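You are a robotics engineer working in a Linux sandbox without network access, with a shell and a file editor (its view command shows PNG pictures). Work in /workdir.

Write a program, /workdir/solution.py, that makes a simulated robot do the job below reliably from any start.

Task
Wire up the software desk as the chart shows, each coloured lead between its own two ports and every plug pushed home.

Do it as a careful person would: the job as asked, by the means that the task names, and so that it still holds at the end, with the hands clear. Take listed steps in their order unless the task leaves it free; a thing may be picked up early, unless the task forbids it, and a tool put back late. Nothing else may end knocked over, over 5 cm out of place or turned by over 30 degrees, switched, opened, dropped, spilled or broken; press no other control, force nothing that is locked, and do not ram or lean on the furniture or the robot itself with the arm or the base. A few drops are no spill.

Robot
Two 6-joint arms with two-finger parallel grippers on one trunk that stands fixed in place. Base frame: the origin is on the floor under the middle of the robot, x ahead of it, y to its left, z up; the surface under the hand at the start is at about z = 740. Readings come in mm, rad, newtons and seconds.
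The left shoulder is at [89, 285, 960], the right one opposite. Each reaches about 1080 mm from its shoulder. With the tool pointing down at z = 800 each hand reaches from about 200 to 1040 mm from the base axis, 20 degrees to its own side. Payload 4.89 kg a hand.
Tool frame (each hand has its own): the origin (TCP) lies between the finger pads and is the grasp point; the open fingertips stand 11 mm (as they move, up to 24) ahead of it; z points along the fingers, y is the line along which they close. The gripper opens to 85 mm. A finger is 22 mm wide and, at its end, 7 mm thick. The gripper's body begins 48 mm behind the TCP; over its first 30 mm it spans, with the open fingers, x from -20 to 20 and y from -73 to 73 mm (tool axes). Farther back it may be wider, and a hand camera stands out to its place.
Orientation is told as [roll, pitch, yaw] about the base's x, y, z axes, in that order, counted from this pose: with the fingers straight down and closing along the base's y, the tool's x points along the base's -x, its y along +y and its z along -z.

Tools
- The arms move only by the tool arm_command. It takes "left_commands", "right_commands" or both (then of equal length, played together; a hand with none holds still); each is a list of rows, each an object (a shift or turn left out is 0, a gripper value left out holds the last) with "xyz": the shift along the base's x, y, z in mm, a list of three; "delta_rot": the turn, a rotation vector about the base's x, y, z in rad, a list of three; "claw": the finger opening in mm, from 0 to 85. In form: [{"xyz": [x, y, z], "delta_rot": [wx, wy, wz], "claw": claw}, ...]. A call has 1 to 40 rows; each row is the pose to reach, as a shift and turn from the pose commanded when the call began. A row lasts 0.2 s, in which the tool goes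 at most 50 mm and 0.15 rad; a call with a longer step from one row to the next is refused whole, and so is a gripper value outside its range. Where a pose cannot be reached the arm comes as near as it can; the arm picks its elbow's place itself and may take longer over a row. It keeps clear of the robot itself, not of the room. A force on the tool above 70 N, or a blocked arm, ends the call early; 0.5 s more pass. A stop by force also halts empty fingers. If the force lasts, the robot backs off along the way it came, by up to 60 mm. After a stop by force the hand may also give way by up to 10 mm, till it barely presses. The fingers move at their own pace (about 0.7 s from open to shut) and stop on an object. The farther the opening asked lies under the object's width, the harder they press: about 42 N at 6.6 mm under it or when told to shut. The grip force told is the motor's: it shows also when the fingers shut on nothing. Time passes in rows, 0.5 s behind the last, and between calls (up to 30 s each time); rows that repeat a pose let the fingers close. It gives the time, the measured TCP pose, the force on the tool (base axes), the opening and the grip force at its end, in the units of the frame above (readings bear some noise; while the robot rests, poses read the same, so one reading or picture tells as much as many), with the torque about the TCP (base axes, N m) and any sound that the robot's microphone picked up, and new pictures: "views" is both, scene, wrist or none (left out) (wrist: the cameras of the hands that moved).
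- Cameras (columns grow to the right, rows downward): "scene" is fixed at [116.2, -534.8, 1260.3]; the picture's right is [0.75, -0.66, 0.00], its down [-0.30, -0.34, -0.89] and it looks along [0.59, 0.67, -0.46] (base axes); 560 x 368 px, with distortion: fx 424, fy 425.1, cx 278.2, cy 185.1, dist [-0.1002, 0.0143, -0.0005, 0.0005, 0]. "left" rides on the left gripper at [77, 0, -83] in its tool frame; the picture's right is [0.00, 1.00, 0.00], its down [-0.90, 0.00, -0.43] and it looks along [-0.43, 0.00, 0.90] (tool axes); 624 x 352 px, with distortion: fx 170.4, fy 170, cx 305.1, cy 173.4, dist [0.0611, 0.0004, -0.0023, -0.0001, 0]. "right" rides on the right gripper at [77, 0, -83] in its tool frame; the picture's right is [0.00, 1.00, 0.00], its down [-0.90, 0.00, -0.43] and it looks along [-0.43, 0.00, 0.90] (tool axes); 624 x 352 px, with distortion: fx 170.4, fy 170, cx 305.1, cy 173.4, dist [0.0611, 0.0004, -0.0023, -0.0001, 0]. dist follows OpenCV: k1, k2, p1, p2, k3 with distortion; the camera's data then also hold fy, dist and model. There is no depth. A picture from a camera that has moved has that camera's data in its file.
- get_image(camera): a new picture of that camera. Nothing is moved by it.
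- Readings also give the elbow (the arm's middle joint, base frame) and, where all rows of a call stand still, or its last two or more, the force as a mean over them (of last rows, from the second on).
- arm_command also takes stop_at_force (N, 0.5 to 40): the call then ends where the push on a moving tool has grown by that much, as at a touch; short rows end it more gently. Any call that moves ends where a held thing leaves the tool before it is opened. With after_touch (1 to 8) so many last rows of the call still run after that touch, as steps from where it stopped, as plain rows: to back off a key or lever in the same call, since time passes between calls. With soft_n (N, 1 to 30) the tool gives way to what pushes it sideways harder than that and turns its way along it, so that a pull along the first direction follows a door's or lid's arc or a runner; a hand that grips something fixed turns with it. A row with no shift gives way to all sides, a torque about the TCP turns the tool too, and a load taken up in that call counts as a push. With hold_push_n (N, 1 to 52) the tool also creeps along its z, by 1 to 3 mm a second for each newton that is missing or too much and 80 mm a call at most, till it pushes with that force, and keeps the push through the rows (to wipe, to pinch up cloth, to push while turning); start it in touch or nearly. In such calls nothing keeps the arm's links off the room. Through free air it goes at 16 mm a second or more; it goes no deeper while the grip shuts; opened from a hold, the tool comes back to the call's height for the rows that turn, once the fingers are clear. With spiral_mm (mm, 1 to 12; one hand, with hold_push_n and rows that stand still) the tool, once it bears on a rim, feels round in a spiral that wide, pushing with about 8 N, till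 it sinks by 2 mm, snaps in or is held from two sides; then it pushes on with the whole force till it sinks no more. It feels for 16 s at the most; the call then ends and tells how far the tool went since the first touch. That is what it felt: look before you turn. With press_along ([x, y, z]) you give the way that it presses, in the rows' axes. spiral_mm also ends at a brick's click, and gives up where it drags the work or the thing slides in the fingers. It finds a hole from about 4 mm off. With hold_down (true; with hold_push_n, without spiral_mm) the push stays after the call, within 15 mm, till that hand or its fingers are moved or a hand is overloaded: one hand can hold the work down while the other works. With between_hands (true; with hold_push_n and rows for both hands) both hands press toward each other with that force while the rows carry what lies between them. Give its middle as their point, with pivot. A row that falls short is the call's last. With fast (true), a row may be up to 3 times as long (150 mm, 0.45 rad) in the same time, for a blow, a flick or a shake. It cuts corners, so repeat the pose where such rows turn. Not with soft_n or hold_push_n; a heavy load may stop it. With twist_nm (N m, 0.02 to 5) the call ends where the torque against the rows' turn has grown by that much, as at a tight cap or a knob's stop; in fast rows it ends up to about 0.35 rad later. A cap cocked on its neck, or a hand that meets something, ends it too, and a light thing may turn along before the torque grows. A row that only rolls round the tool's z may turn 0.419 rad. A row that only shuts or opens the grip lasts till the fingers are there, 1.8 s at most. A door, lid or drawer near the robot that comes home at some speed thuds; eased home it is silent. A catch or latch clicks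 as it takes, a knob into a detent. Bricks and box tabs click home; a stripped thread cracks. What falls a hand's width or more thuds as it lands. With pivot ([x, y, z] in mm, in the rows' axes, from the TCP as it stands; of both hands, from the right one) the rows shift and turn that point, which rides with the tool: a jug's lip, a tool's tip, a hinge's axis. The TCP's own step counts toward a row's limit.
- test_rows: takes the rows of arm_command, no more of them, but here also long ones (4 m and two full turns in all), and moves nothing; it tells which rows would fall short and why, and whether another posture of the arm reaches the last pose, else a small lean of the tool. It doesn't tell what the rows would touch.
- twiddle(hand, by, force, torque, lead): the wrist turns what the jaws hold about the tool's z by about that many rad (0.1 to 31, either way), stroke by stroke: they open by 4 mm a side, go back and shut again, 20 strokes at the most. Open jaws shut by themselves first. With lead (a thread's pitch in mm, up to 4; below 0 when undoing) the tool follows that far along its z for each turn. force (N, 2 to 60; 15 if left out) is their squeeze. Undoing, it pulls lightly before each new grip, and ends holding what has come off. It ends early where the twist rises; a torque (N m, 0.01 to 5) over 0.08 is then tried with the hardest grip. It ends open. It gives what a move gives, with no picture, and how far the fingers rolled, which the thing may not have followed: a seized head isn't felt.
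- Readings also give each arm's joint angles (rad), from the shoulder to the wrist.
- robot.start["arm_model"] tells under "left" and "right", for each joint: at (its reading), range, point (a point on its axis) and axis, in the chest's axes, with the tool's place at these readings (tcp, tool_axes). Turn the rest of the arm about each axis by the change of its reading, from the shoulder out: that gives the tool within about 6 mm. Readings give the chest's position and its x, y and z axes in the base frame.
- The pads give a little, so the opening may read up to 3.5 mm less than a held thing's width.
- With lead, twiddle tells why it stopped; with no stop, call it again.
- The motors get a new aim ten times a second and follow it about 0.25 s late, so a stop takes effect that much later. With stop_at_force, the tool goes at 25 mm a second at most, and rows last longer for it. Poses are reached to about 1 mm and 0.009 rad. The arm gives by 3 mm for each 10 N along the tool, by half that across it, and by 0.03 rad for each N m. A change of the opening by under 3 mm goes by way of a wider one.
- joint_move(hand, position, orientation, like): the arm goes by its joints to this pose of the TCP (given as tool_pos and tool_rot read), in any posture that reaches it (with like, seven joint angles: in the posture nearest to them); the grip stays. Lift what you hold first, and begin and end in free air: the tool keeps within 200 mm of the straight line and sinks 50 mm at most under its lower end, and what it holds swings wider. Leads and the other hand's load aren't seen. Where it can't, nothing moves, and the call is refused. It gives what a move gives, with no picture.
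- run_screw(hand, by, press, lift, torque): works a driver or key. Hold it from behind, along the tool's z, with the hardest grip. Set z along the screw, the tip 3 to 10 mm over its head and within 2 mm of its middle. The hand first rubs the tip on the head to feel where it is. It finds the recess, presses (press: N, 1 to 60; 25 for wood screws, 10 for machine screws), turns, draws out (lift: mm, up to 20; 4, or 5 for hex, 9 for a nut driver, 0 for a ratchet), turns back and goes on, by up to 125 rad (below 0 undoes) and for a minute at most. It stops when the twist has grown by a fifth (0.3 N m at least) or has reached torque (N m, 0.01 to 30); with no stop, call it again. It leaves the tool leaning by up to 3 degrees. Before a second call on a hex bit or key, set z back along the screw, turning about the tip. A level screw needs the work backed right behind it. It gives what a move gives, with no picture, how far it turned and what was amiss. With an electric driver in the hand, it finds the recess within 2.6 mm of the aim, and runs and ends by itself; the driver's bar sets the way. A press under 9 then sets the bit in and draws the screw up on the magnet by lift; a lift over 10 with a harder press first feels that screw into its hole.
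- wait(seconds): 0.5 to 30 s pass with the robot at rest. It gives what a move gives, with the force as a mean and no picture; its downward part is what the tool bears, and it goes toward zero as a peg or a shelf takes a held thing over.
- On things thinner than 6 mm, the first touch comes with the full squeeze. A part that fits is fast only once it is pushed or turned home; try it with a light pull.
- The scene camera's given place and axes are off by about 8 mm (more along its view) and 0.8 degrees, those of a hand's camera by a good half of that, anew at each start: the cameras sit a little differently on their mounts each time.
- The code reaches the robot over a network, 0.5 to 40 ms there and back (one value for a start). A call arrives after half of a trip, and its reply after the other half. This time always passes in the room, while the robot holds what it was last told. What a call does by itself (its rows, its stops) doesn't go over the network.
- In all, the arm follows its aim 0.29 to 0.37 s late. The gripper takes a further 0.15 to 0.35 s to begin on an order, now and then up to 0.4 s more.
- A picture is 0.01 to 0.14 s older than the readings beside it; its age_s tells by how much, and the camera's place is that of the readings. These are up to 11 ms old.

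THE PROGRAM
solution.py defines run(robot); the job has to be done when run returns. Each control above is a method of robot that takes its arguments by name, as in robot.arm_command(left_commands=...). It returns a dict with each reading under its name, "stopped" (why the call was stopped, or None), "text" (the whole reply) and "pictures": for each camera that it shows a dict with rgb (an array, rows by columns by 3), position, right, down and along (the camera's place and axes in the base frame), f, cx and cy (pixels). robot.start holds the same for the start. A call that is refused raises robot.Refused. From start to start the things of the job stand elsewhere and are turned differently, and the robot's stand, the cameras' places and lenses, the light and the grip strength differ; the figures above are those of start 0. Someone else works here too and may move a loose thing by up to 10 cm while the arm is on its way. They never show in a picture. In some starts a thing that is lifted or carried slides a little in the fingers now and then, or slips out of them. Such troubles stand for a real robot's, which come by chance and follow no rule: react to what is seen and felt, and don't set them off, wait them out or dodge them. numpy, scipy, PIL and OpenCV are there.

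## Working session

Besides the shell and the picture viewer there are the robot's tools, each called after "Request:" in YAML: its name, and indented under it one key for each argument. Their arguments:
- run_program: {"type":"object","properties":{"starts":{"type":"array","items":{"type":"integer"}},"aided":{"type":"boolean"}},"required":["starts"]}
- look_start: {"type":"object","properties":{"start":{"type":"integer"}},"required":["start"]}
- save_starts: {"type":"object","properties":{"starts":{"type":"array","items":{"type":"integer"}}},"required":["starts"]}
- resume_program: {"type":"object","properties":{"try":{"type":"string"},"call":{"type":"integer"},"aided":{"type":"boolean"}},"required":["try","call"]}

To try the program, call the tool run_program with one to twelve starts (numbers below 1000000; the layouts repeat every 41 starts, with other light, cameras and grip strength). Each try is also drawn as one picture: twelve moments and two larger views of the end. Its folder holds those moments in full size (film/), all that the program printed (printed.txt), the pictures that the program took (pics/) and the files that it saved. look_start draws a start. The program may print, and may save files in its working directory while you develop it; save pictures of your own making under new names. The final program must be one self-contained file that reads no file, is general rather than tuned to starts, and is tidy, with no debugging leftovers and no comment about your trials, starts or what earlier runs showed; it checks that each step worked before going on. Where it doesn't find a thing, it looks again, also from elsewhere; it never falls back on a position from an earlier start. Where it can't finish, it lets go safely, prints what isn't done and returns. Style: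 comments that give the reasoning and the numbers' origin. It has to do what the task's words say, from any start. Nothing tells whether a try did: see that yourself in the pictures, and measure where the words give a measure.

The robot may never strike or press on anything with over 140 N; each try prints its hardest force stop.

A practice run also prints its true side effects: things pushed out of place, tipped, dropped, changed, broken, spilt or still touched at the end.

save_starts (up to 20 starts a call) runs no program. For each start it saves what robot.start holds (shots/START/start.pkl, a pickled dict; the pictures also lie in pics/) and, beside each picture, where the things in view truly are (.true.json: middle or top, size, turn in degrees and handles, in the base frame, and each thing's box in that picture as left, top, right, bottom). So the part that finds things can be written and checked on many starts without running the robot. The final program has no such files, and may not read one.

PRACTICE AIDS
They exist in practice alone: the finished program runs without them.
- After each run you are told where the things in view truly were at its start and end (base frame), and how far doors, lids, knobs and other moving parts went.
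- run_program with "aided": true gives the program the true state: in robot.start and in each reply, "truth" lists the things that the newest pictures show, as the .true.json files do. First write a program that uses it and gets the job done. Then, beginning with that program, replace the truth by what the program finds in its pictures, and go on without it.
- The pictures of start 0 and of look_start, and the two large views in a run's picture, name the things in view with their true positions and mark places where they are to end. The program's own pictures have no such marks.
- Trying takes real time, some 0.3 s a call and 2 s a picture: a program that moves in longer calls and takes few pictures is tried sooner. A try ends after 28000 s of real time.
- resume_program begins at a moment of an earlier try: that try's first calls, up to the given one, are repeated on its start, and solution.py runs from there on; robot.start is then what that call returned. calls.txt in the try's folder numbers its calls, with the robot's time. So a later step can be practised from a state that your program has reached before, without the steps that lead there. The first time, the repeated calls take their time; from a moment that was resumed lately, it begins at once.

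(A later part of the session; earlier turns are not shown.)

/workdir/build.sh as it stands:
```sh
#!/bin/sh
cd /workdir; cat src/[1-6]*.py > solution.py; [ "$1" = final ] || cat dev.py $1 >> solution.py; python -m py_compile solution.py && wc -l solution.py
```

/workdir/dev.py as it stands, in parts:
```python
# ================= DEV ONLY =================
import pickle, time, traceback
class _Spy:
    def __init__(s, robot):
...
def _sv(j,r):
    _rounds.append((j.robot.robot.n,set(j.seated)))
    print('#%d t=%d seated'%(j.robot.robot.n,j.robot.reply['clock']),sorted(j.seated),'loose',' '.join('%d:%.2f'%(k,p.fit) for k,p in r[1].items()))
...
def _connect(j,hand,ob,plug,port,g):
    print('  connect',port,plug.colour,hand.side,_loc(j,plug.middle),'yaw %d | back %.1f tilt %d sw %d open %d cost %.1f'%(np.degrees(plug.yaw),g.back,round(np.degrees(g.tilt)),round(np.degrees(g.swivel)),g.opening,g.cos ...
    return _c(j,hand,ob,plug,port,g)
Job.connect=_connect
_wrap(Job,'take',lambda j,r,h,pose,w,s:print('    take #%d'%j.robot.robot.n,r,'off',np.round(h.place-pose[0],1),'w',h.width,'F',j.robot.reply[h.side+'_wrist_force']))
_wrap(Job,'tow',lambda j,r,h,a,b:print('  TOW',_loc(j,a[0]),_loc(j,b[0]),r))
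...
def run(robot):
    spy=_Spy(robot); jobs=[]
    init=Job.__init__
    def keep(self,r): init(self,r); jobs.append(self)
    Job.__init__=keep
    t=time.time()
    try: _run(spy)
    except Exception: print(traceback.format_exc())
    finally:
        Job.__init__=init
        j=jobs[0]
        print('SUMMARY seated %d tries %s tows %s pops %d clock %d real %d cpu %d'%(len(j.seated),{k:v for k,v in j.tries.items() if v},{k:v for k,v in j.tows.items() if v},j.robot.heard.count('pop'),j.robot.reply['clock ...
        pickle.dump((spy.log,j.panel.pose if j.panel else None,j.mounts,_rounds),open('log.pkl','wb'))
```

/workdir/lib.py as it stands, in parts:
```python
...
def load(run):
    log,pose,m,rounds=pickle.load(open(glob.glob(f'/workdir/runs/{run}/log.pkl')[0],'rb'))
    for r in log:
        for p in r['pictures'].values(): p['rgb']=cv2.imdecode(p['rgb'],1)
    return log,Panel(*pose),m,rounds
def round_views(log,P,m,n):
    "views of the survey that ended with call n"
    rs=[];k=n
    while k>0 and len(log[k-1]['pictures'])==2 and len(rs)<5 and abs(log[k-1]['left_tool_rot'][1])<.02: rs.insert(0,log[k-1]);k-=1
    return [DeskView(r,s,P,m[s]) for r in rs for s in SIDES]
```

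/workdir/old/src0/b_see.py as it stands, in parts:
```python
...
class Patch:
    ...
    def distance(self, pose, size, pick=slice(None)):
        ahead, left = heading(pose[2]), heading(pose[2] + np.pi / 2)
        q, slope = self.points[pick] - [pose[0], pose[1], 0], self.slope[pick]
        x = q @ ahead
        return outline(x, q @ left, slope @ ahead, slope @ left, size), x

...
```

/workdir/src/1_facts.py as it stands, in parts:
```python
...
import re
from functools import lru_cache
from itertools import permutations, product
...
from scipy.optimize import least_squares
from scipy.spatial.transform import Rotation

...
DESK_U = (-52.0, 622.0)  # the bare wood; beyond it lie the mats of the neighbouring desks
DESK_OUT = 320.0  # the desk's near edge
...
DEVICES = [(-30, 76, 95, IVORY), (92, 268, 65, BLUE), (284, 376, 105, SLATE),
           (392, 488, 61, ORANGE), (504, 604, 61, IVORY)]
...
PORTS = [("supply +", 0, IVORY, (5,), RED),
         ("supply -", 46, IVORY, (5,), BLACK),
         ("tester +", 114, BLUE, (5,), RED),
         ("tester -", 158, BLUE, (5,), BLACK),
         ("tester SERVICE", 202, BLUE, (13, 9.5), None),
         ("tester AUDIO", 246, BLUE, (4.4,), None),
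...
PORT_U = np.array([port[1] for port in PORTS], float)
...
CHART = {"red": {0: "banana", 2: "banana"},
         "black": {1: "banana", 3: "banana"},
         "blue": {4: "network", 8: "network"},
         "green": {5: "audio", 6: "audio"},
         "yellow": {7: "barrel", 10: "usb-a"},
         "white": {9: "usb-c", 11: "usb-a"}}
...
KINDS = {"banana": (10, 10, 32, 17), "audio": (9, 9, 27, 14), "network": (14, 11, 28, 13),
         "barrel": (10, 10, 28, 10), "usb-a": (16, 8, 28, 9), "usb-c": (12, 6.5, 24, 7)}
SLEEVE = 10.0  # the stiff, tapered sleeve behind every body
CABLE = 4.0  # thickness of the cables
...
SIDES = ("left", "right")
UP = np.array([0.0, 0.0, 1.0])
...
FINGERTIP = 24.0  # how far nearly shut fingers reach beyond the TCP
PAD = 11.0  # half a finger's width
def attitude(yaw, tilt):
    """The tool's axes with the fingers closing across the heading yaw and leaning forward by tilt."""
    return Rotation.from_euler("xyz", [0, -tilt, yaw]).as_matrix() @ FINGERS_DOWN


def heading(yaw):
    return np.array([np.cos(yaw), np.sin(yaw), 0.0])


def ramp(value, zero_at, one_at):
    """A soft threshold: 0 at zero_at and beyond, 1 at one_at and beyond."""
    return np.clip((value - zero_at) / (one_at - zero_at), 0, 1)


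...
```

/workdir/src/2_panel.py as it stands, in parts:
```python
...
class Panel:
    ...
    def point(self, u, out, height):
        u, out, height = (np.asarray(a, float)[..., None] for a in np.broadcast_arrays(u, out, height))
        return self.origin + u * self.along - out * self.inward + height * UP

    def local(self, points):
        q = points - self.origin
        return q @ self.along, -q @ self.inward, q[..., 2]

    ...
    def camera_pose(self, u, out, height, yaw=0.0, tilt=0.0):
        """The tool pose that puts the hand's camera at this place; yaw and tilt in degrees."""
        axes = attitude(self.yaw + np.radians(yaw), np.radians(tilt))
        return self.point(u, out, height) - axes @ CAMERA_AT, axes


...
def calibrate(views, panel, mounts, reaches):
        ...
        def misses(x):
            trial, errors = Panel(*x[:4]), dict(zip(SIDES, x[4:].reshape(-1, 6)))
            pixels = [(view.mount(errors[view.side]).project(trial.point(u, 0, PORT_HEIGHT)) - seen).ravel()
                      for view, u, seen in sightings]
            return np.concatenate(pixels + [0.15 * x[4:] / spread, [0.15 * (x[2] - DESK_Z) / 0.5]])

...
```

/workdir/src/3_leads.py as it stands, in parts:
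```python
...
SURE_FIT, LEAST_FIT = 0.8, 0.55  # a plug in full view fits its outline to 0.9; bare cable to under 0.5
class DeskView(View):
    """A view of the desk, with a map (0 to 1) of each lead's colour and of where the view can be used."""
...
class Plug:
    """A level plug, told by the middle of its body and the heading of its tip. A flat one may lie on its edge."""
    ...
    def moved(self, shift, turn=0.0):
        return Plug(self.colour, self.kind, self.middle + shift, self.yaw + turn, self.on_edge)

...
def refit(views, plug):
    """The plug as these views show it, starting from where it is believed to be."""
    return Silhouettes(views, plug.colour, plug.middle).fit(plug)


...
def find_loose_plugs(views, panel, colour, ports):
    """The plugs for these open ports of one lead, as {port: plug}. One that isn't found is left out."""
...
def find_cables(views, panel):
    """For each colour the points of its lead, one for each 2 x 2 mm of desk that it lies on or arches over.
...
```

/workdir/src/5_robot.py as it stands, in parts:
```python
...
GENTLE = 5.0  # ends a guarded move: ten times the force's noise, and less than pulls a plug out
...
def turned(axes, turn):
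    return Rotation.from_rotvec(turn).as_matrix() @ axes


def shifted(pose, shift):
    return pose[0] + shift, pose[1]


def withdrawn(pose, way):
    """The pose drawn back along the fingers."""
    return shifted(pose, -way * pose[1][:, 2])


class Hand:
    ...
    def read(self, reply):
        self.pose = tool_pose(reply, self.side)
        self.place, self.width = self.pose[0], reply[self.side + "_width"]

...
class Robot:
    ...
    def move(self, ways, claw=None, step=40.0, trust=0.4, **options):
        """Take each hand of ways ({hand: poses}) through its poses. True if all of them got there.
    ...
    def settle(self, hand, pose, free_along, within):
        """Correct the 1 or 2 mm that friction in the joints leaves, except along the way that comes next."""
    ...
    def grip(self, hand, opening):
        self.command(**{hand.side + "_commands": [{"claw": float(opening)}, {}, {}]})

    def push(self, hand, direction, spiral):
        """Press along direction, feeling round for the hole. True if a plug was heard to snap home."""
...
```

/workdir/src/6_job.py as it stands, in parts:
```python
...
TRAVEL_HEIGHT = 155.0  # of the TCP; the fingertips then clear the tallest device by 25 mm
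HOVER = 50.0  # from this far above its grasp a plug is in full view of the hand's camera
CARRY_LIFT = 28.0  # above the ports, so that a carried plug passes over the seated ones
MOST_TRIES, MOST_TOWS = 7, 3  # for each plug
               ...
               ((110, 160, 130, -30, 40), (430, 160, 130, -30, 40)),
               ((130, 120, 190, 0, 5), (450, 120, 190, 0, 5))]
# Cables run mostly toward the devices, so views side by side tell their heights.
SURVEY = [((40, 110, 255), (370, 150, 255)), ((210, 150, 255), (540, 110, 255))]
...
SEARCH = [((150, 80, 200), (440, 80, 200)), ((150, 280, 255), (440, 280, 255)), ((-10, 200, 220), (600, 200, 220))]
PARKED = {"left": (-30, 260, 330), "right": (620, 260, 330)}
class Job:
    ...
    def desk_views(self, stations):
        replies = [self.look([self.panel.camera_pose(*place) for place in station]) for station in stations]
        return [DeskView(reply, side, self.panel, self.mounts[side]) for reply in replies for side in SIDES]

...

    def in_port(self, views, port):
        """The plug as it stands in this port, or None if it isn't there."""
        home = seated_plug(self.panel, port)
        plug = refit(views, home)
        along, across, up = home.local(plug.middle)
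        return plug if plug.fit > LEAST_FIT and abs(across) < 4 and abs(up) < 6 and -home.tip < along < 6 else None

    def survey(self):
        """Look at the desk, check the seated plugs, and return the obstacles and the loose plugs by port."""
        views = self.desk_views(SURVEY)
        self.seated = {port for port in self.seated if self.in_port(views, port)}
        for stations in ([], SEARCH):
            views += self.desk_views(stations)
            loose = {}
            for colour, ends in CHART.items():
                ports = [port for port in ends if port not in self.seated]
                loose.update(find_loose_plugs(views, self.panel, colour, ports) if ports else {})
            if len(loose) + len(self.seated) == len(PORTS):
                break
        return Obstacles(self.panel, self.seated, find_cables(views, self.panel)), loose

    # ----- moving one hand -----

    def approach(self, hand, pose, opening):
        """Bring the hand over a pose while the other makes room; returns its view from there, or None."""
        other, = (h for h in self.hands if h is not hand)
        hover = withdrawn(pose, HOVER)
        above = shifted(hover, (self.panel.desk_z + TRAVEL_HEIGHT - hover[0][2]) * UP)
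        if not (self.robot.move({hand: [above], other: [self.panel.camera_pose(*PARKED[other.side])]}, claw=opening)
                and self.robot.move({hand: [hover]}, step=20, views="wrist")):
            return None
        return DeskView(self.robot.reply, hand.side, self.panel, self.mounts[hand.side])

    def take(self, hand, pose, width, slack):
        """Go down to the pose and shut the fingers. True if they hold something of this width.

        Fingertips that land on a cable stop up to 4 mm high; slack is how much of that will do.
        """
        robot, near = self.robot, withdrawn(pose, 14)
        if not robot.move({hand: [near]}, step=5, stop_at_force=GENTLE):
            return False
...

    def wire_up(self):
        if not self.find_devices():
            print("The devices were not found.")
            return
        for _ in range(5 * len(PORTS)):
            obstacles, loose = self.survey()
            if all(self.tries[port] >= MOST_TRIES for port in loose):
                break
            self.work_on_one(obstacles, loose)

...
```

```bash
cd /workdir && sed -i 's|(x\[2\] - DESK_Z) / 0.5\]|(x[2] - DESK_Z) / 0.3]|' src/2_panel.py && cat > src/4_plan.py <<'E'
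# ---------------------------------------------------------------------------------------------------
# Choosing a grasp and an order. Costs share one scale: 1 is a nuisance, 10 a good chance of trouble.
# ---------------------------------------------------------------------------------------------------
TOW_ABOVE = 20.0  # a plug whose best grasp costs more is first drawn into the open by its cable
IMPOSSIBLE = 100.0
LOW_GAP, HIGH_GAP = 0.5, CABLE + 0.4  # under the fingertips: just off the desk, or just over a cable on it
ARM_BASE = {"left": np.array([60.0, 420.0]), "right": np.array([60.0, -420.0])}  # from the arm model


def beyond_gripper(points, pose, opening):
    """How far each point lies outside a box model of the gripper and its camera, and its tool x and y.

    The widths are those of the robot's description, filled in from pictures of the fingers. The
    model only widens away from the fingertips, so it also holds for the way in along the fingers.
    """
    x, y, z = ((points - pose[0]) @ pose[1]).T
    half_y = np.interp(z, [-68, -27, -10, 13, 14, FINGERTIP], [65, *(opening / 2 + np.array([32, 16, 13, 8, 7]))])
    half_x = np.interp(z, [-80, -78, -16, -14, 13, 14], [38, 20, 20, 13.5, 13.5, PAD])
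    half_x = np.where((x > 0) & (z < -60), 97, half_x)
    return np.max([abs(x) - half_x, abs(y) - half_y, z - FINGERTIP], axis=0), x, y


def overreach(side, place, tilt):
    """How far a place lies beyond easy reach. The arm is straight at 923 mm, and 4 mm later per degree of lean."""
    return np.linalg.norm(place[:2] - ARM_BASE[side]) - 900 - 4 * np.degrees(tilt)


def fingers_at(panel, spot, yaw, tilt, gap):
    """The tool pose whose pads are centred on spot, with their lower corner at gap above the desk."""
    axes = attitude(yaw, tilt)
    z = panel.desk_z + gap + FINGERTIP * np.cos(tilt) + PAD * np.sin(tilt)
    return spot - axes[:, 2] * (z - spot[2]) / np.cos(tilt), axes


def top_of(panel, plug):
    """The height of the plug's upper side. Under 2 mm the measured lift off the desk is mere noise."""
    lift = plug.middle[2] - plug.height / 2 - panel.desk_z
    return plug.height + (lift if lift > 2 else 0.0)


class Grasp:
    """A way to take a plug from above.

    back is the way from the body's front to the pads' middle. The fingers lean by tilt, and do so
    again at the port, so that the plug is level there. They may come down turned by swivel against
    the plug, which they then turn into line as they shut. With a sweep they first come down shut,
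    shifted by that much, and move in just over the plug, pushing a cable that covers it ahead of them.
    """

    def __init__(self, back, tilt, gap, swivel, opening):
        self.back, self.tilt, self.gap, self.swivel, self.opening = back, tilt, gap, swivel, opening
        self.sweep, self.cost = None, IMPOSSIBLE

    def spot(self, plug):
        return plug.point(plug.length / 2 - self.back)

    def pose(self, panel, plug):
        return fingers_at(panel, self.spot(plug), plug.yaw + self.swivel, self.tilt, self.gap)

    def skimming_pose(self, panel, plug):
        return fingers_at(panel, self.spot(plug), plug.yaw + self.swivel, 0.0, top_of(panel, plug) + 1)

    def home_pose(self, panel, plug, port, held_at):
        """The tool pose at which the plug is home in the port, if it was grasped with the TCP at held_at."""
        ahead = self.back + (self.spot(plug) - held_at) @ heading(plug.yaw + self.swivel)
        above = held_at[2] - (panel.desk_z + top_of(panel, plug) - plug.height / 2)
        return panel.port(port) - ahead * panel.inward + above * UP, attitude(panel.yaw, self.tilt)


class Obstacles:
    """What the gripper must keep clear of: devices and seated plugs for certain, cables if it can."""

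    def __init__(self, panel, seated, cables):
        self.panel, self.seated, self.cables = panel, set(seated), cables
        faces = [panel.point(*np.ix_(np.linspace(left, right, 25), [0], np.linspace(0, top, 14)))
                 for left, right, top, _ in DEVICES]
        plugs = [plug.point(*np.ix_(np.linspace(plug.length / 2, -plug.length / 2 - SLEEVE, 8),
                                    np.array([-0.5, 0.5]) * plug.width, np.array([-0.5, 0.5]) * plug.height))
                 for plug in (seated_plug(panel, port) for port in seated)]
        self.solids = np.concatenate([points.reshape(-1, 3) for points in faces + plugs])

    def solids_near(self, place):
        return self.solids[np.linalg.norm(self.solids[:, :2] - place[:2], axis=1) < 150]

    def other_leads(self, colour):
        return np.concatenate([points for name, points in self.cables.items() if name != colour])

    def cables_near(self, plug):
        """The cable points round a plug, without the plug itself and the start of its own cable."""
        along, across, up = plug.local(self.cables[plug.colour])
        own = (abs(across) < plug.width / 2 + 6) & (along < plug.length / 2 + plug.tip + 5) & (up < plug.height / 2 + 6)
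        points = np.concatenate([self.cables[plug.colour][~own], self.other_leads(plug.colour)])
        return points[np.linalg.norm(points - plug.middle, axis=1) < 75]

    @staticmethod
    def solid_cost(solids, pose, opening):
        """Poses are reached to 1 mm or so, and 8 N from above knock a seated plug out."""
        gap = beyond_gripper(solids, pose, opening)[0].min(initial=np.inf)
        return IMPOSSIBLE if gap < 2 else 3 * np.exp((2 - gap) / 3)

    def cable_cost(self, cables, pose, opening, gap):
        """A point stands for about 1 mm of cable, so a cable along the whole pad makes some 25 points.

        Between the fingers it would be taken along, and under them it keeps them off the desk, unless
        they stay above it. One in the air is just bent aside, which matters only close behind its plug.
        """
        outside, x, y = beyond_gripper(cables, pose, opening)
        _, out, height = self.panel.local(cables)
        between = 0.8 * ramp(abs(y), opening / 2 + 2, opening / 2 - 1) * ramp(abs(x), PAD + 4, PAD)
        touched = ramp(outside, 3, 0) * np.where(height < 10, 0.3, 0.1 + 0.4 * ramp(out, 70, 50))
        reached = 0.1 + 0.9 * ramp(height, gap - 1, gap + 2) if gap > CABLE else 1.0
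        return np.sum(np.maximum(between, touched) * reached)


def direct_grasp(obstacles, cables, plug, port, side):
    """Of about a thousand ways to come straight down on the plug, the safest both there and at the port."""
    panel = obstacles.panel
    solids, port_solids = obstacles.solids_near(plug.middle), obstacles.solids_near(panel.port(port))
    best = Grasp(16.5, 0.0, LOW_GAP, 0.0, plug.width + 10)
    # At 16.5 mm the pads stay 5.5 mm short of the face when the plug is home.
    for gap, back, tilt in product((LOW_GAP, HIGH_GAP), np.arange(16.5, plug.length + 1, 3.0),
                                   np.radians([0, 5, 10, 15, 21])):
        # The length over which the pads' leaning lower edge overlaps the body's side by 2 mm.
        overlapping = (top_of(panel, plug) - 2 - gap) / max(np.tan(tilt), 1e-3)
        contact = min(back + PAD, plug.length) - max(back - PAD, back + PAD - overlapping)
        grasp = Grasp(back, tilt, gap, 0.0, plug.width)
        place = grasp.pose(panel, plug)[0]
        home = grasp.home_pose(panel, plug, port, place)
        cost = (0.25 * (2 * PAD - contact) + (2 + 3 * ramp(top_of(panel, plug), 9, 6.5)) * (gap > LOW_GAP)
                + obstacles.solid_cost(port_solids, home, plug.width) * (not plug.on_edge)
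                + 0.4 * max(0, overreach(side, place, tilt), overreach(side, home[0], tilt)))
        if contact < 9 or cost >= best.cost:
            continue
        for swivel, play in product(np.radians([0, 10, -10, 20, -20]), (10, 14, 6)):
            opening = KINDS[plug.kind][0] + play + 2 * PAD * np.tan(abs(swivel))
            grasp = Grasp(back, tilt, gap, swivel, opening)
            grasp.cost = cost + 0.15 * abs(np.degrees(swivel)) + {10: 0, 14: 0.3, 6: 1.5}[play]
            if grasp.cost < best.cost:
                pose = grasp.pose(panel, plug)
                grasp.cost += obstacles.solid_cost(solids, pose, opening) + obstacles.cable_cost(cables, pose, opening, gap)
                best = min(best, grasp, key=lambda g: g.cost)
    return best


def sweeping_grasp(obstacles, cables, plug, port, side):
    """A grasp that first pushes aside the cable that lies over the plug, or None if there is no such."""
    panel, top = obstacles.panel, top_of(obstacles.panel, plug)
    along, across, _ = plug.local(cables)
    height = panel.local(cables)[2]
    near = (abs(along + 4) < plug.length / 2 + 8) & (abs(across) < plug.width / 2 + 10)
    covering = cables[near & (height > top - 1), :2]
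    if len(covering) < 4:
        return None
    # Where that cable slopes down beside the plug it is drawn along as well.
    swept = near & (height > CABLE + 1)
    grasp = direct_grasp(obstacles, cables[~swept], plug, port, side)
    course = np.linalg.svd(covering - covering.mean(0))[2][0]
    place, axes = grasp.skimming_pose(panel, plug)
    solids, high = obstacles.solids_near(place), cables[height > top - 2]
    entries = []
    for way, turn in product((12, 17, 22, 28, 35, 43), np.radians(np.arange(0, 360, 22.5))):
        outward = heading(plug.yaw + turn)
        glancing = abs(outward[:2] @ course)
        if glancing < 0.75:
            pose = place + way * outward, axes
            # Pushed toward the rear the cable is best out of the way: it then can't hang on the tip.
            cost = (0.08 * way + 4 * glancing - np.cos(turn) + np.sum(ramp(beyond_gripper(high, pose, 0)[0], 4, 1))
                    + max(obstacles.solid_cost(solids, (place + part * way * outward, axes), 0) for part in (0, 0.5, 1)))
            entries.append((cost, way * outward))
    cost, grasp.sweep = min(entries, key=lambda entry: entry[0])
    grasp.cost += 5 + cost
    return grasp


def best_grasp(obstacles, plug, port, side):
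    cables = obstacles.cables_near(plug)
    direct = direct_grasp(obstacles, cables, plug, port, side)
    sweeping = sweeping_grasp(obstacles, cables, plug, port, side) if direct.cost > 6 else None
    return sweeping if sweeping and sweeping.cost < direct.cost else direct


def way_from_under(obstacles, plug, grasp):
    """How far a grasped plug must be drawn back before it can rise without taking anything along on its front."""
    points = np.concatenate([obstacles.cables_near(plug), obstacles.solids_near(plug.middle)])
    along, across, up = plug.local(points)
    pads, end = plug.length / 2 - grasp.back + PAD, plug.length / 2 + plug.tip
    pushed_forward = grasp.sweep is not None and grasp.sweep @ plug.ahead < -3
    over = (abs(across) < plug.width / 2 + 2) & (up > 2) & (along > pads - 2 * PAD * pushed_forward) & (along < end + 2)
    return end + 5 - along[over].min() if over.sum() > 2 else 0.0


def expected_cable(panel, ends):
    """The course of a lead between two (u, out): two legs of 152 mm that meet in a bend of 22 mm radius."""
    left, right = sorted(ends)
    middle, half = (left[0] + right[0]) / 2, (right[0] - left[0]) / 2
    bend = (left[1] + right[1]) / 2 + np.sqrt(max(152 ** 2 - (half - 22) ** 2, 0))
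    corners = np.array([left, (middle - 22, bend), (middle, bend + 25), (middle + 22, bend), right])
    u, out = (np.interp(np.linspace(0, 4, 100), range(5), values) for values in corners.T)
    return panel.point(u, out, 15)


def hindrance(obstacles, loose, colour, newly_seated, port):
    """What the lead of this colour is expected to cost the plug for port, once newly_seated of its ends are in."""
    panel, plug = obstacles.panel, loose[port]
    u, out, _ = panel.local(plug.middle)
    # A seated plug stands out by 42 mm with its sleeve, at a height where the gripper is 2 x 27 mm wide.
    cost = sum(25 * ramp(abs(u - PORT_U[end]), 42, 30) * ramp(out, 68, 48) for end in newly_seated)
    if colour == plug.colour:
        for end in newly_seated:
            # A lead is stiff: one end moved toward the other shoves it along, one moved away only swings it.
            start = panel.local(loose[end].middle)[0]
            toward = (PORT_U[end] - start) * np.sign(u - start)
            cost += 10 * ramp(toward, -20, 40) + 2 * ramp(out, 70, 40) * ramp(-toward, 0, 100)
        return cost
    plugged = [end for end in CHART[colour] if end in newly_seated or end in obstacles.seated]
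    if newly_seated:
        ends = [(PORT_U[end], 40.0) if end in plugged or end not in loose
                else panel.local(loose[end].point(-25))[:2] for end in CHART[colour]]
        points, doubt = expected_cable(panel, ends), 4 + 0.08 * out  # friction leaves the bend 20 mm off or so
    else:
        points, doubt = obstacles.cables[colour], 0.0
    if not len(points):
        return cost
    miss = cdist(points[:, :2], plug.point([-8, 0, 8])[:, :2]).min() - plug.width / 2
    spread = np.hypot(6, doubt)
    cost += (14 if plugged else 4) * (6 / spread) ** 0.7 * np.exp(-0.5 * (max(miss, 0) / spread) ** 2)
    # A lead that is taken from under another hooks round it, and its other end is thrown about.
    own = obstacles.cables[plug.colour]
    own = own[np.linalg.norm(own - plug.middle, axis=1) < 140]
    if plugged and len(own):
        cost += 2 * ramp(cdist(points[:, :2], own[:, :2]).min(), 20, 5)
    return cost


def next_port(obstacles, loose, costs_now):
    """The port to begin with in the order that lets the leads hinder each other least."""
    hinders = lru_cache(maxsize=None)(partial(hindrance, obstacles, loose))

    def beginning_with(port, waiting):
        done = frozenset(loose) - waiting
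        return sum(hinders(colour, done.intersection(CHART[colour]), port) for colour in CHART) + cheapest(waiting - {port})

    @lru_cache(maxsize=None)
    def cheapest(waiting):
        return min((beginning_with(port, waiting) for port in waiting), default=0.0)

    return min(costs_now, key=lambda port: costs_now[port] + beginning_with(port, frozenset(loose)))


def crowding(obstacles, plug):
    """The cost of leaving a plug at this place: it wants 25 mm of bare desk round it, away from the ports."""
    u, out, _ = obstacles.panel.local(plug.middle)
    if not (DESK_U[0] + 10 < u < DESK_U[1] - 10 and out < DESK_OUT - 70):
        return IMPOSSIBLE
    room = cdist(obstacles.other_leads(plug.colour)[:, :2], plug.point([-10, 0, 15])[:, :2]).min(initial=np.inf)
    return 10 * ramp(room - plug.width / 2, 25, 3) + 30 * ramp(out, 85, 45)


def free_place(obstacles, plug):
    """A place close by where a held plug can be laid down in the open."""
    places = [plug.moved(way * heading(turn))
              for way, turn in product((0, 25, 50, 75), np.radians(np.arange(0, 360, 30)))]
    return min(places, key=lambda place: crowding(obstacles, place) + 0.06 * np.linalg.norm(place.middle - plug.middle))


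def follow_cable(plug, points, length=150, step=6.0):
    """Places along the plug's cable and the heading toward the plug at each, from the end of the sleeve on."""
    place, yaw, trail, unseen = plug.point(-plug.length / 2 - SLEEVE), plug.yaw, [], 0
    for _ in range(int(length / step)):
        q = points - place
        back, aside = -q @ heading(yaw), q @ heading(yaw + np.pi / 2)
        ahead = (back > step / 2) & (back < 2.5 * step) & (abs(aside) < 3 + 0.5 * back) & (abs(q[:, 2]) < 10)
        unseen = 0 if ahead.sum() > 2 else unseen + 1
        if unseen > 4:  # up to 25 mm may lie hidden under other leads
            break
        if not unseen:
            yaw -= np.arctan2(aside[ahead].mean(), back[ahead].mean())
        place = place - step * heading(yaw)
        if not unseen:
            trail.append((place, yaw))
    return trail


def plan_tow(obstacles, plug):
    """Where to pinch the cable of a plug that can't be grasped, and where to draw it so that it can.

    Returns the tool poses of both, or None. The plug trails after the fingers at a fixed distance.
    """
    panel, opening = obstacles.panel, CABLE + 10

    def fingers(spot, yaw):
        pose = fingers_at(panel, spot, yaw, 0.0, LOW_GAP)
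        return pose, obstacles.solid_cost(obstacles.solids_near(spot), pose, opening)

    pinches = []
    for spot, yaw in follow_cable(plug, obstacles.cables[plug.colour])[2:]:
        pose, cost = fingers(spot, yaw)
        cost += obstacles.cable_cost(obstacles.other_leads(plug.colour), pose, opening, LOW_GAP)
        pinches.append((cost + 0.03 * np.linalg.norm(spot - plug.middle), spot, yaw, pose))
    if not pinches or min(pinch[0] for pinch in pinches) > TOW_ABOVE:
        return None
    _, spot, yaw, pinch = min(pinches, key=lambda pinch: pinch[0])
    tows = []
    for way, turn in product((40, 60, 80, 105), np.radians(np.arange(-90, 91, 22.5))):
        goal = spot - way * heading(yaw + turn)
        towed_yaw = np.arctan2(*(plug.middle - goal)[1::-1])
        middle = goal + np.linalg.norm(plug.middle - spot) * heading(towed_yaw)
        pose, cost = fingers(goal, towed_yaw)
        if panel.local(goal)[1] < DESK_OUT - 15:
            tows.append((cost + 0.03 * way + crowding(obstacles, Plug(plug.colour, plug.kind, middle, towed_yaw)), pose))
    cost, goal = min(tows, key=lambda tow: tow[0], default=(IMPOSSIBLE, None))
    return (pinch, goal) if cost < IMPOSSIBLE else None


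E
python - <<'E'
s=open('/workdir/src/1_facts.py').read()
s=s.replace("from functools import lru_cache","from functools import lru_cache, partial").replace("from scipy.spatial.transform","from scipy.spatial.distance import cdist\nfrom scipy.spatial.transform")
open('/workdir/src/1_facts.py','w').write(s)
s=open('/workdir/src/6_job.py').read()
s=s.replace("((130, 120, 190, 0, 5), (450, 120, 190, 0, 5))]","((130, 105, 190, 0, 6), (450, 105, 190, 0, 6))]")
a=s.index('    def in_port');b=s.index('    def wire_up')
s=s[:a]+'''    def in_port(self, views, port):
        """Whether a plug stands in this port. An empty port fits at 0 or less, a taken one at 0.65 or more."""
        home = seated_plug(self.panel, port)
        plug = refit(views, home)
        along, across, up = home.local(plug.middle)
        return plug.fit > 0.3 and abs(across) < 6 and abs(up) < 8 and along > -home.tip

    def survey(self):
        """Look at the desk, check the seated plugs, and return the obstacles and the loose plugs by port."""
        views = self.desk_views(SURVEY)
        self.seated = {port for port in self.seated if self.in_port(views, port)}
        for stations in ([], SEARCH):
            views += self.desk_views(stations)
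            loose = {}
            for colour, ends in CHART.items():
                ports = [port for port in ends if port not in self.seated]
                loose.update(find_loose_plugs(views, self.panel, colour, ports) if ports else {})
            if len(loose) + len(self.seated) == len(PORTS):
                break
        return Obstacles(self.panel, self.seated, find_cables(views, self.panel)), loose

    # ----- moving one hand -----

    def approach(self, hand, pose, opening):
        """Bring the hand over a pose while the other makes room; returns its view from there, or None."""
        other, = (h for h in self.hands if h is not hand)
        hover = withdrawn(pose, HOVER)
        above = shifted(hover, (self.panel.desk_z + TRAVEL_HEIGHT - hover[0][2]) * UP)
        if not (self.robot.move({hand: [above], other: [self.panel.camera_pose(*PARKED[other.side])]}, claw=opening)
                and self.robot.move({hand: [hover]}, step=20, views="wrist")):
            return None
        return DeskView(self.robot.reply, hand.side, self.panel, self.mounts[hand.side])

    def sweep(self, hand, plug, grasp):
        """Push the cable off the plug with shut fingers, then open them there, which holds it aside."""
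        robot, skimming = self.robot, grasp.skimming_pose(self.panel, plug)
        entry = shifted(skimming, grasp.sweep)
        if not robot.move({hand: [withdrawn(entry, 35)]}, claw=0, step=10):
            return False
        robot.move({hand: [entry]}, step=4, stop_at_force=GENTLE)
        robot.settle(hand, entry, grasp.sweep / np.linalg.norm(grasp.sweep), 0.6)
        if not robot.move({hand: [skimming]}, step=3, trust=0.0, stop_at_force=GENTLE):
            return False
        robot.settle(hand, skimming, UP, 0.8)
        robot.grip(hand, grasp.opening)
        return True

    def come_down(self, hand, pose):
        """Go to just above a pose and get well centred on it."""
        near = withdrawn(pose, 14)
        arrived = self.robot.move({hand: [near]}, step=5, stop_at_force=GENTLE)
        if arrived:
            self.robot.settle(hand, near, UP, 0.8)
        return arrived

    def take(self, hand, pose, slack):
        """Go the last bit down and shut the fingers, unless something kept them more than slack too high."""
        if not self.robot.move({hand: [pose]}, step=2.5, trust=0.0, stop_at_force=GENTLE):
            hand.aim = hand.pose  # they have landed on a cable, and shall not press on it
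        if hand.place[2] - pose[0][2] > slack:
            return False
        self.robot.grip(hand, 0)
        return True

    def leave(self, hand, opening):
        """Open the fingers just enough and draw them out along their length, then up to travel height."""
        self.robot.grip(hand, opening)
        clear = withdrawn(hand.aim, 45)
        self.robot.move({hand: [clear]}, step=15)
        above = clear[0] + max(0, self.panel.desk_z + TRAVEL_HEIGHT - clear[0][2]) * UP
        self.robot.move({hand: [(above, attitude(np.arctan2(-clear[1][0, 1], clear[1][1, 1]), 0.0))]})

    def carry(self, hand, poses, force=GENTLE):
        """Move with a held plug, stopping if its lead catches. True if it got there still in the fingers."""
        width = hand.width
        return self.robot.move({hand: poses}, stop_at_force=force) and abs(hand.width - width) < 2

    # ----- the steps of the work -----

    def pick(self, hand, plug, grasp):
        """Grasp a loose plug. Returns it as last seen, and what went wrong or None."""
        panel = self.panel
        view = self.approach(hand, grasp.pose(panel, plug), grasp.opening)
        if view is None:
            return plug, "the hand did not get over it"
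        seen = refit([view], plug)
        if seen.fit < min(SURE_FIT, plug.fit) - 0.3 or np.linalg.norm((seen.middle - plug.middle)[:2]) > 5:
            return plug, "it no longer lay where it was seen"
        plug = seen if seen.fit > plug.fit - 0.1 else plug
        pose = grasp.pose(panel, plug)
        in_place = self.come_down(hand, pose) if grasp.sweep is None else self.sweep(hand, plug, grasp)
        if not (in_place and self.take(hand, pose, top_of(panel, plug) - grasp.gap - 2)):
            return plug, "something was in the fingers' way"
        # The pads read a plug's width to 0.4 mm; a cable caught beside it adds 2 mm or more.
        for on_edge, width in enumerate(KINDS[plug.kind][:2]):
            if abs(hand.width - width) < 1.2:
                middle = plug.middle if on_edge == plug.on_edge else np.append(plug.middle[:2], panel.desk_z + plug.width / 2)
                return Plug(plug.colour, plug.kind, middle, plug.yaw, bool(on_edge)), None
        return plug, f"the fingers closed on {hand.width} mm"

    def connect(self, hand, obstacles, plug, port, grasp):
        """Take a loose plug and push it home in its port. Returns what went wrong, or None."""
        panel = self.panel
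        plug, trouble = self.pick(hand, plug, grasp)
        if trouble:
            return trouble
        held = hand.pose
        home = grasp.home_pose(panel, plug, port, hand.place)
        ready = shifted(home, -(plug.tip + 5) * panel.inward)
        over = shifted(ready, CARRY_LIFT * UP - 12 * panel.inward)
        freed = shifted(withdrawn(held, 2), -way_from_under(obstacles, plug, grasp) * plug.ahead)
        lifted = withdrawn(freed, over[0][2] - freed[0][2])
        # It is turned toward the devices only when far enough out for its tip to pass their faces.
        turned_in = lifted[0] - max(0, panel.local(over[0])[1] + 10 - panel.local(lifted[0])[1]) * panel.inward, home[1]
        if not self.carry(hand, [withdrawn(held, 2), freed, lifted]):
            trouble = "its lead caught as it was lifted"
        elif plug.on_edge:
            trouble = "it lay on its edge"
        elif not self.carry(hand, [turned_in, over]):
            trouble = "its lead caught on the way"
        elif self.insert(hand, plug, ready):
            self.seated.add(port)
            return None
        else:
            trouble = "it did not snap home"
            self.robot.move({hand: [ready, over]}, step=15)
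        if abs(hand.width - plug.width) > 2:
            return "it slipped from the fingers"
        self.lay_down(hand, obstacles, plug, held)
        return trouble

    def insert(self, hand, plug, ready):
        """Push the held plug home from the pose ready; a wider spiral finds the hole if it has slid in the fingers."""
        robot, inward = self.robot, self.panel.inward
        if not self.carry(hand, [shifted(ready, -6 * inward), ready]):
            return False
        for spiral in (4, 9):
            robot.settle(hand, ready, inward, 0.5)
            if robot.push(hand, inward, spiral):
                return True
            if abs(hand.width - plug.width) > 2:
                return False
            robot.move({hand: [shifted(hand.pose, ((ready[0] - hand.place) @ inward) * inward), ready]}, step=5)
        return False

    def lay_down(self, hand, obstacles, plug, held):
        """Put a plug that was grasped at the pose held down in the open, where it can be grasped afresh."""
        place = free_place(obstacles, plug)
        pose = shifted(held, place.middle - plug.middle + UP)
        if plug.on_edge:
            # Rolled by 50 degrees it is past its balance and falls flat. The wrist leans to its own side,
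            # and the fingers stay high enough for the lower one to open.
            roll = np.radians(50) * plug.ahead * (-1 if hand.side == "left" else 1) * np.sign(plug.ahead[0])
            lift = (plug.height / 2 * np.cos(np.radians(50)) + (plug.width / 2 + 12) * np.sin(np.radians(50))
                    - plug.height / 2)
            pose = place.middle + turned(pose[0] - place.middle, roll) + lift * UP, turned(pose[1], roll)
        self.carry(hand, [(np.append(pose[0][:2], max(hand.place[2], pose[0][2] + 15)), pose[1])], 2 * GENTLE)
        self.robot.move({hand: [pose]}, step=4, stop_at_force=GENTLE)

    def tow(self, hand, pinch, goal):
        """Pinch a cable and draw it to the goal, low over the desk, so that its plug slides into the open."""
        if not (self.approach(hand, pinch, CABLE + 10) and self.come_down(hand, pinch) and self.take(hand, pinch, 2)
                and 0.8 < hand.width < CABLE + 1):  # a cable sinks into the pads and reads 1.3 to 3.5 mm
            return "the fingers did not close on its cable"
        self.carry(hand, [withdrawn(pinch, 5), withdrawn(goal, 5), withdrawn(goal, 1)])
        return None

    def work_on_one(self, obstacles, loose):
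        """Choose a loose plug and either connect it or, if it can't be grasped, tow it into the open."""
        sides = {port: min(SIDES, key=lambda side: max(overreach(side, place, 0)
                                                       for place in (plug.middle, self.panel.port(port))))
                 for port, plug in loose.items()}
        grasps = {port: best_grasp(obstacles, plug, port, sides[port])
                  for port, plug in loose.items() if self.tries[port] < MOST_TRIES}
        # A plug that is awkward, doubtful or has failed may be freed by moving the others, so it waits if it can.
        port = next_port(obstacles, loose, {
            port: 0.3 * min(grasp.cost, TOW_ABOVE) + 2 * self.tries[port] + 10 * max(0, SURE_FIT - loose[port].fit)
            for port, grasp in grasps.items()})
        plug, grasp, hand = loose[port], grasps[port], self.robot.hands[sides[port]]
        # A grasp that has failed twice is worse than it looks.
        awkward = grasp.cost > TOW_ABOVE or self.tries[port] >= 2 + 2 * self.tows[port]
        tow = plan_tow(obstacles, plug) if awkward and self.tows[port] < MOST_TOWS else None
        if tow:
            self.tows[port] += 1
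            trouble = self.tow(hand, *tow)
        elif grasp.cost < IMPOSSIBLE:
            trouble = self.connect(hand, obstacles, plug, port, grasp)
        else:
            trouble = "there is no room to grasp it"
        self.leave(hand, max(hand.width, plug.width) + 8)
        if trouble:
            self.tries[port] += 1
            print(f"The {plug.colour} plug for {PORTS[port][0]}: {trouble}.")

'''+s[b:]
open('/workdir/src/6_job.py','w').write(s)
s=open('/workdir/dev.py').read()
s=s.replace("import pickle, time, traceback\n","import pickle, time, traceback, builtins\n_lines=[]\ndef print(*a):\n    t=' '.join(map(str,a));_lines.append(t)\n    if t.startswith(('The ','SUMM','Not done','Trace')): builtins.print(t[-600:])\n")
s=s.replace("yaw %d | back %.1f tilt %d sw %d open %d cost %.1f'%(np.degrees(plug.yaw),g.back,","yaw %d %s| gap %.1f sweep %s back %.1f tilt %d sw %d open %d cost %.1f'%(np.degrees(plug.yaw),'EDGE'*plug.on_edge,g.gap,None if g.sweep is None else g.sweep[:2].round(),g.back,")
s=s.replace("lambda j,r,h,pose,w,s:","lambda j,r,h,pose,s:")
s=s.replace("        pickle.dump(","        open('dev.txt','w').write('\\n'.join(_lines)+'\\n')\n        pickle.dump(")
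s=s.replace("_rounds.append((j.robot.robot.n,set(j.seated)))","_rounds.append((j.robot.robot.n,set(j.seated),{k:(p.colour,p.kind,p.middle,p.yaw,p.on_edge) for k,p in r[1].items()}))")
open('/workdir/dev.py','w').write(s)
E
./build.sh
cat > t7.py <<'E'
exec(open('lib.py').read())
for run,i in (('008_start3',0),('008_start3',5),('008_start3',14),('008_start0',0),('008_start0',10)):
    log,P,m,rounds=load(run);seated=set().union(*[r[1] for r in rounds[:i+1]])
    vs=round_views(log,P,m,rounds[i][0])[:4]
    loose={}
    for c in CHART:
        ports=[k for k in CHART[c] if k not in seated]
        if ports: loose.update(find_loose_plugs(vs,P,c,ports))
    ob=Obstacles(P,seated,find_cables(vs,P));t1=time.time()
    G={k:best_grasp(ob,p,k,'left' if p.middle[1]+P.port(k)[1]>0 else 'right') for k,p in loose.items()};t2=time.time()
    for k,g in G.items():
        if g.cost>3: 
            tw=plan_tow(ob,loose[k])
            print(' ',k,np.round(P.local(loose[k].middle)),round(np.degrees(loose[k].yaw)),'back',g.back,'tilt',round(np.degrees(g.tilt)),'gap',g.gap,round(np.degrees(g.swivel)),round(g.opening),None if g.sweep is None else g.sweep.round(),'cost',round(g.cost,1),'under',round(way_from_under(ob,loose[k],g)),tw and [np.round(P.local(p[0]))[:2] for p in tw],np.round(P.local(free_place(ob,loose[k]).middle)))
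    t2=time.time();print(run,i,next_port(ob,loose,{k:.3*min(g.cost,20) for k,g in G.items()}),round(t2-t1,1),round(time.time()-t2,1))
E
python t7.py
```

```text
1265 solution.py
  2 [189. 130.   4.] 2 back 25.5 tilt 5 gap 4.4 0 20 None cost 5.2 under 0 [array([192., 180.]), array([112., 190.])] [168. 143.   4.]
  11 [474. 162.   5.] -21 back 19.5 tilt 0 gap 4.4 0 26 None cost 6.6 under 0 [array([452., 224.]), array([372., 227.])] [449. 162.   5.]
008_start3 0 8 0.8 0.4
  4 [290. 107.   5.] 33 back 16.5 tilt 21 gap 0.5 0 24 [-6. 10.  0.] cost 7.0 under 0 [array([370., 203.]), array([305., 286.])] [277. 129.   5.]
  9 [437. 150.   5.] -20 back 16.5 tilt 10 gap 0.5 0 22 [  9. -20.   0.] cost 13.6 under 0 [array([419., 199.]), array([365., 224.])] [462. 107.   5.]
  11 [473. 161.   5.] -20 back 16.5 tilt 10 gap 0.5 0 26 [8. 9. 0.] cost 7.3 under 0 [array([453., 223.]), array([535., 289.])] [473. 111.   5.]
008_start3 5 3 1.2 0.1
  4 [298. 162.   6.] 43 back 28.5 tilt 10 gap 4.4 0 20 None cost 11.2 under 15 [array([347., 216.]), array([267., 284.])] [273. 206.   6.]
  9 [-71. 215.   4.] 172 back 16.5 tilt 15 gap 0.5 0 22 None cost 17.7 under 0 None [-28. 240.   4.]
008_start3 14 9 0.7 0.0
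  11 [420.  31.   5.] 35 back 25.5 tilt 5 gap 4.4 -10 30 None cost 10.2 under 0 [array([444.,  65.]), array([432., 144.])] [458.  96.   5.]
008_start0 0 3 0.5 0.3
  7 [529.  33.   4.] -9 back 16.5 tilt 0 gap 0.5 0 20 None cost 100.0 under 20 [array([522.,  74.]), array([512., 133.])] [529.  83.   4.]
008_start0 10 9 0.6 0.0
```

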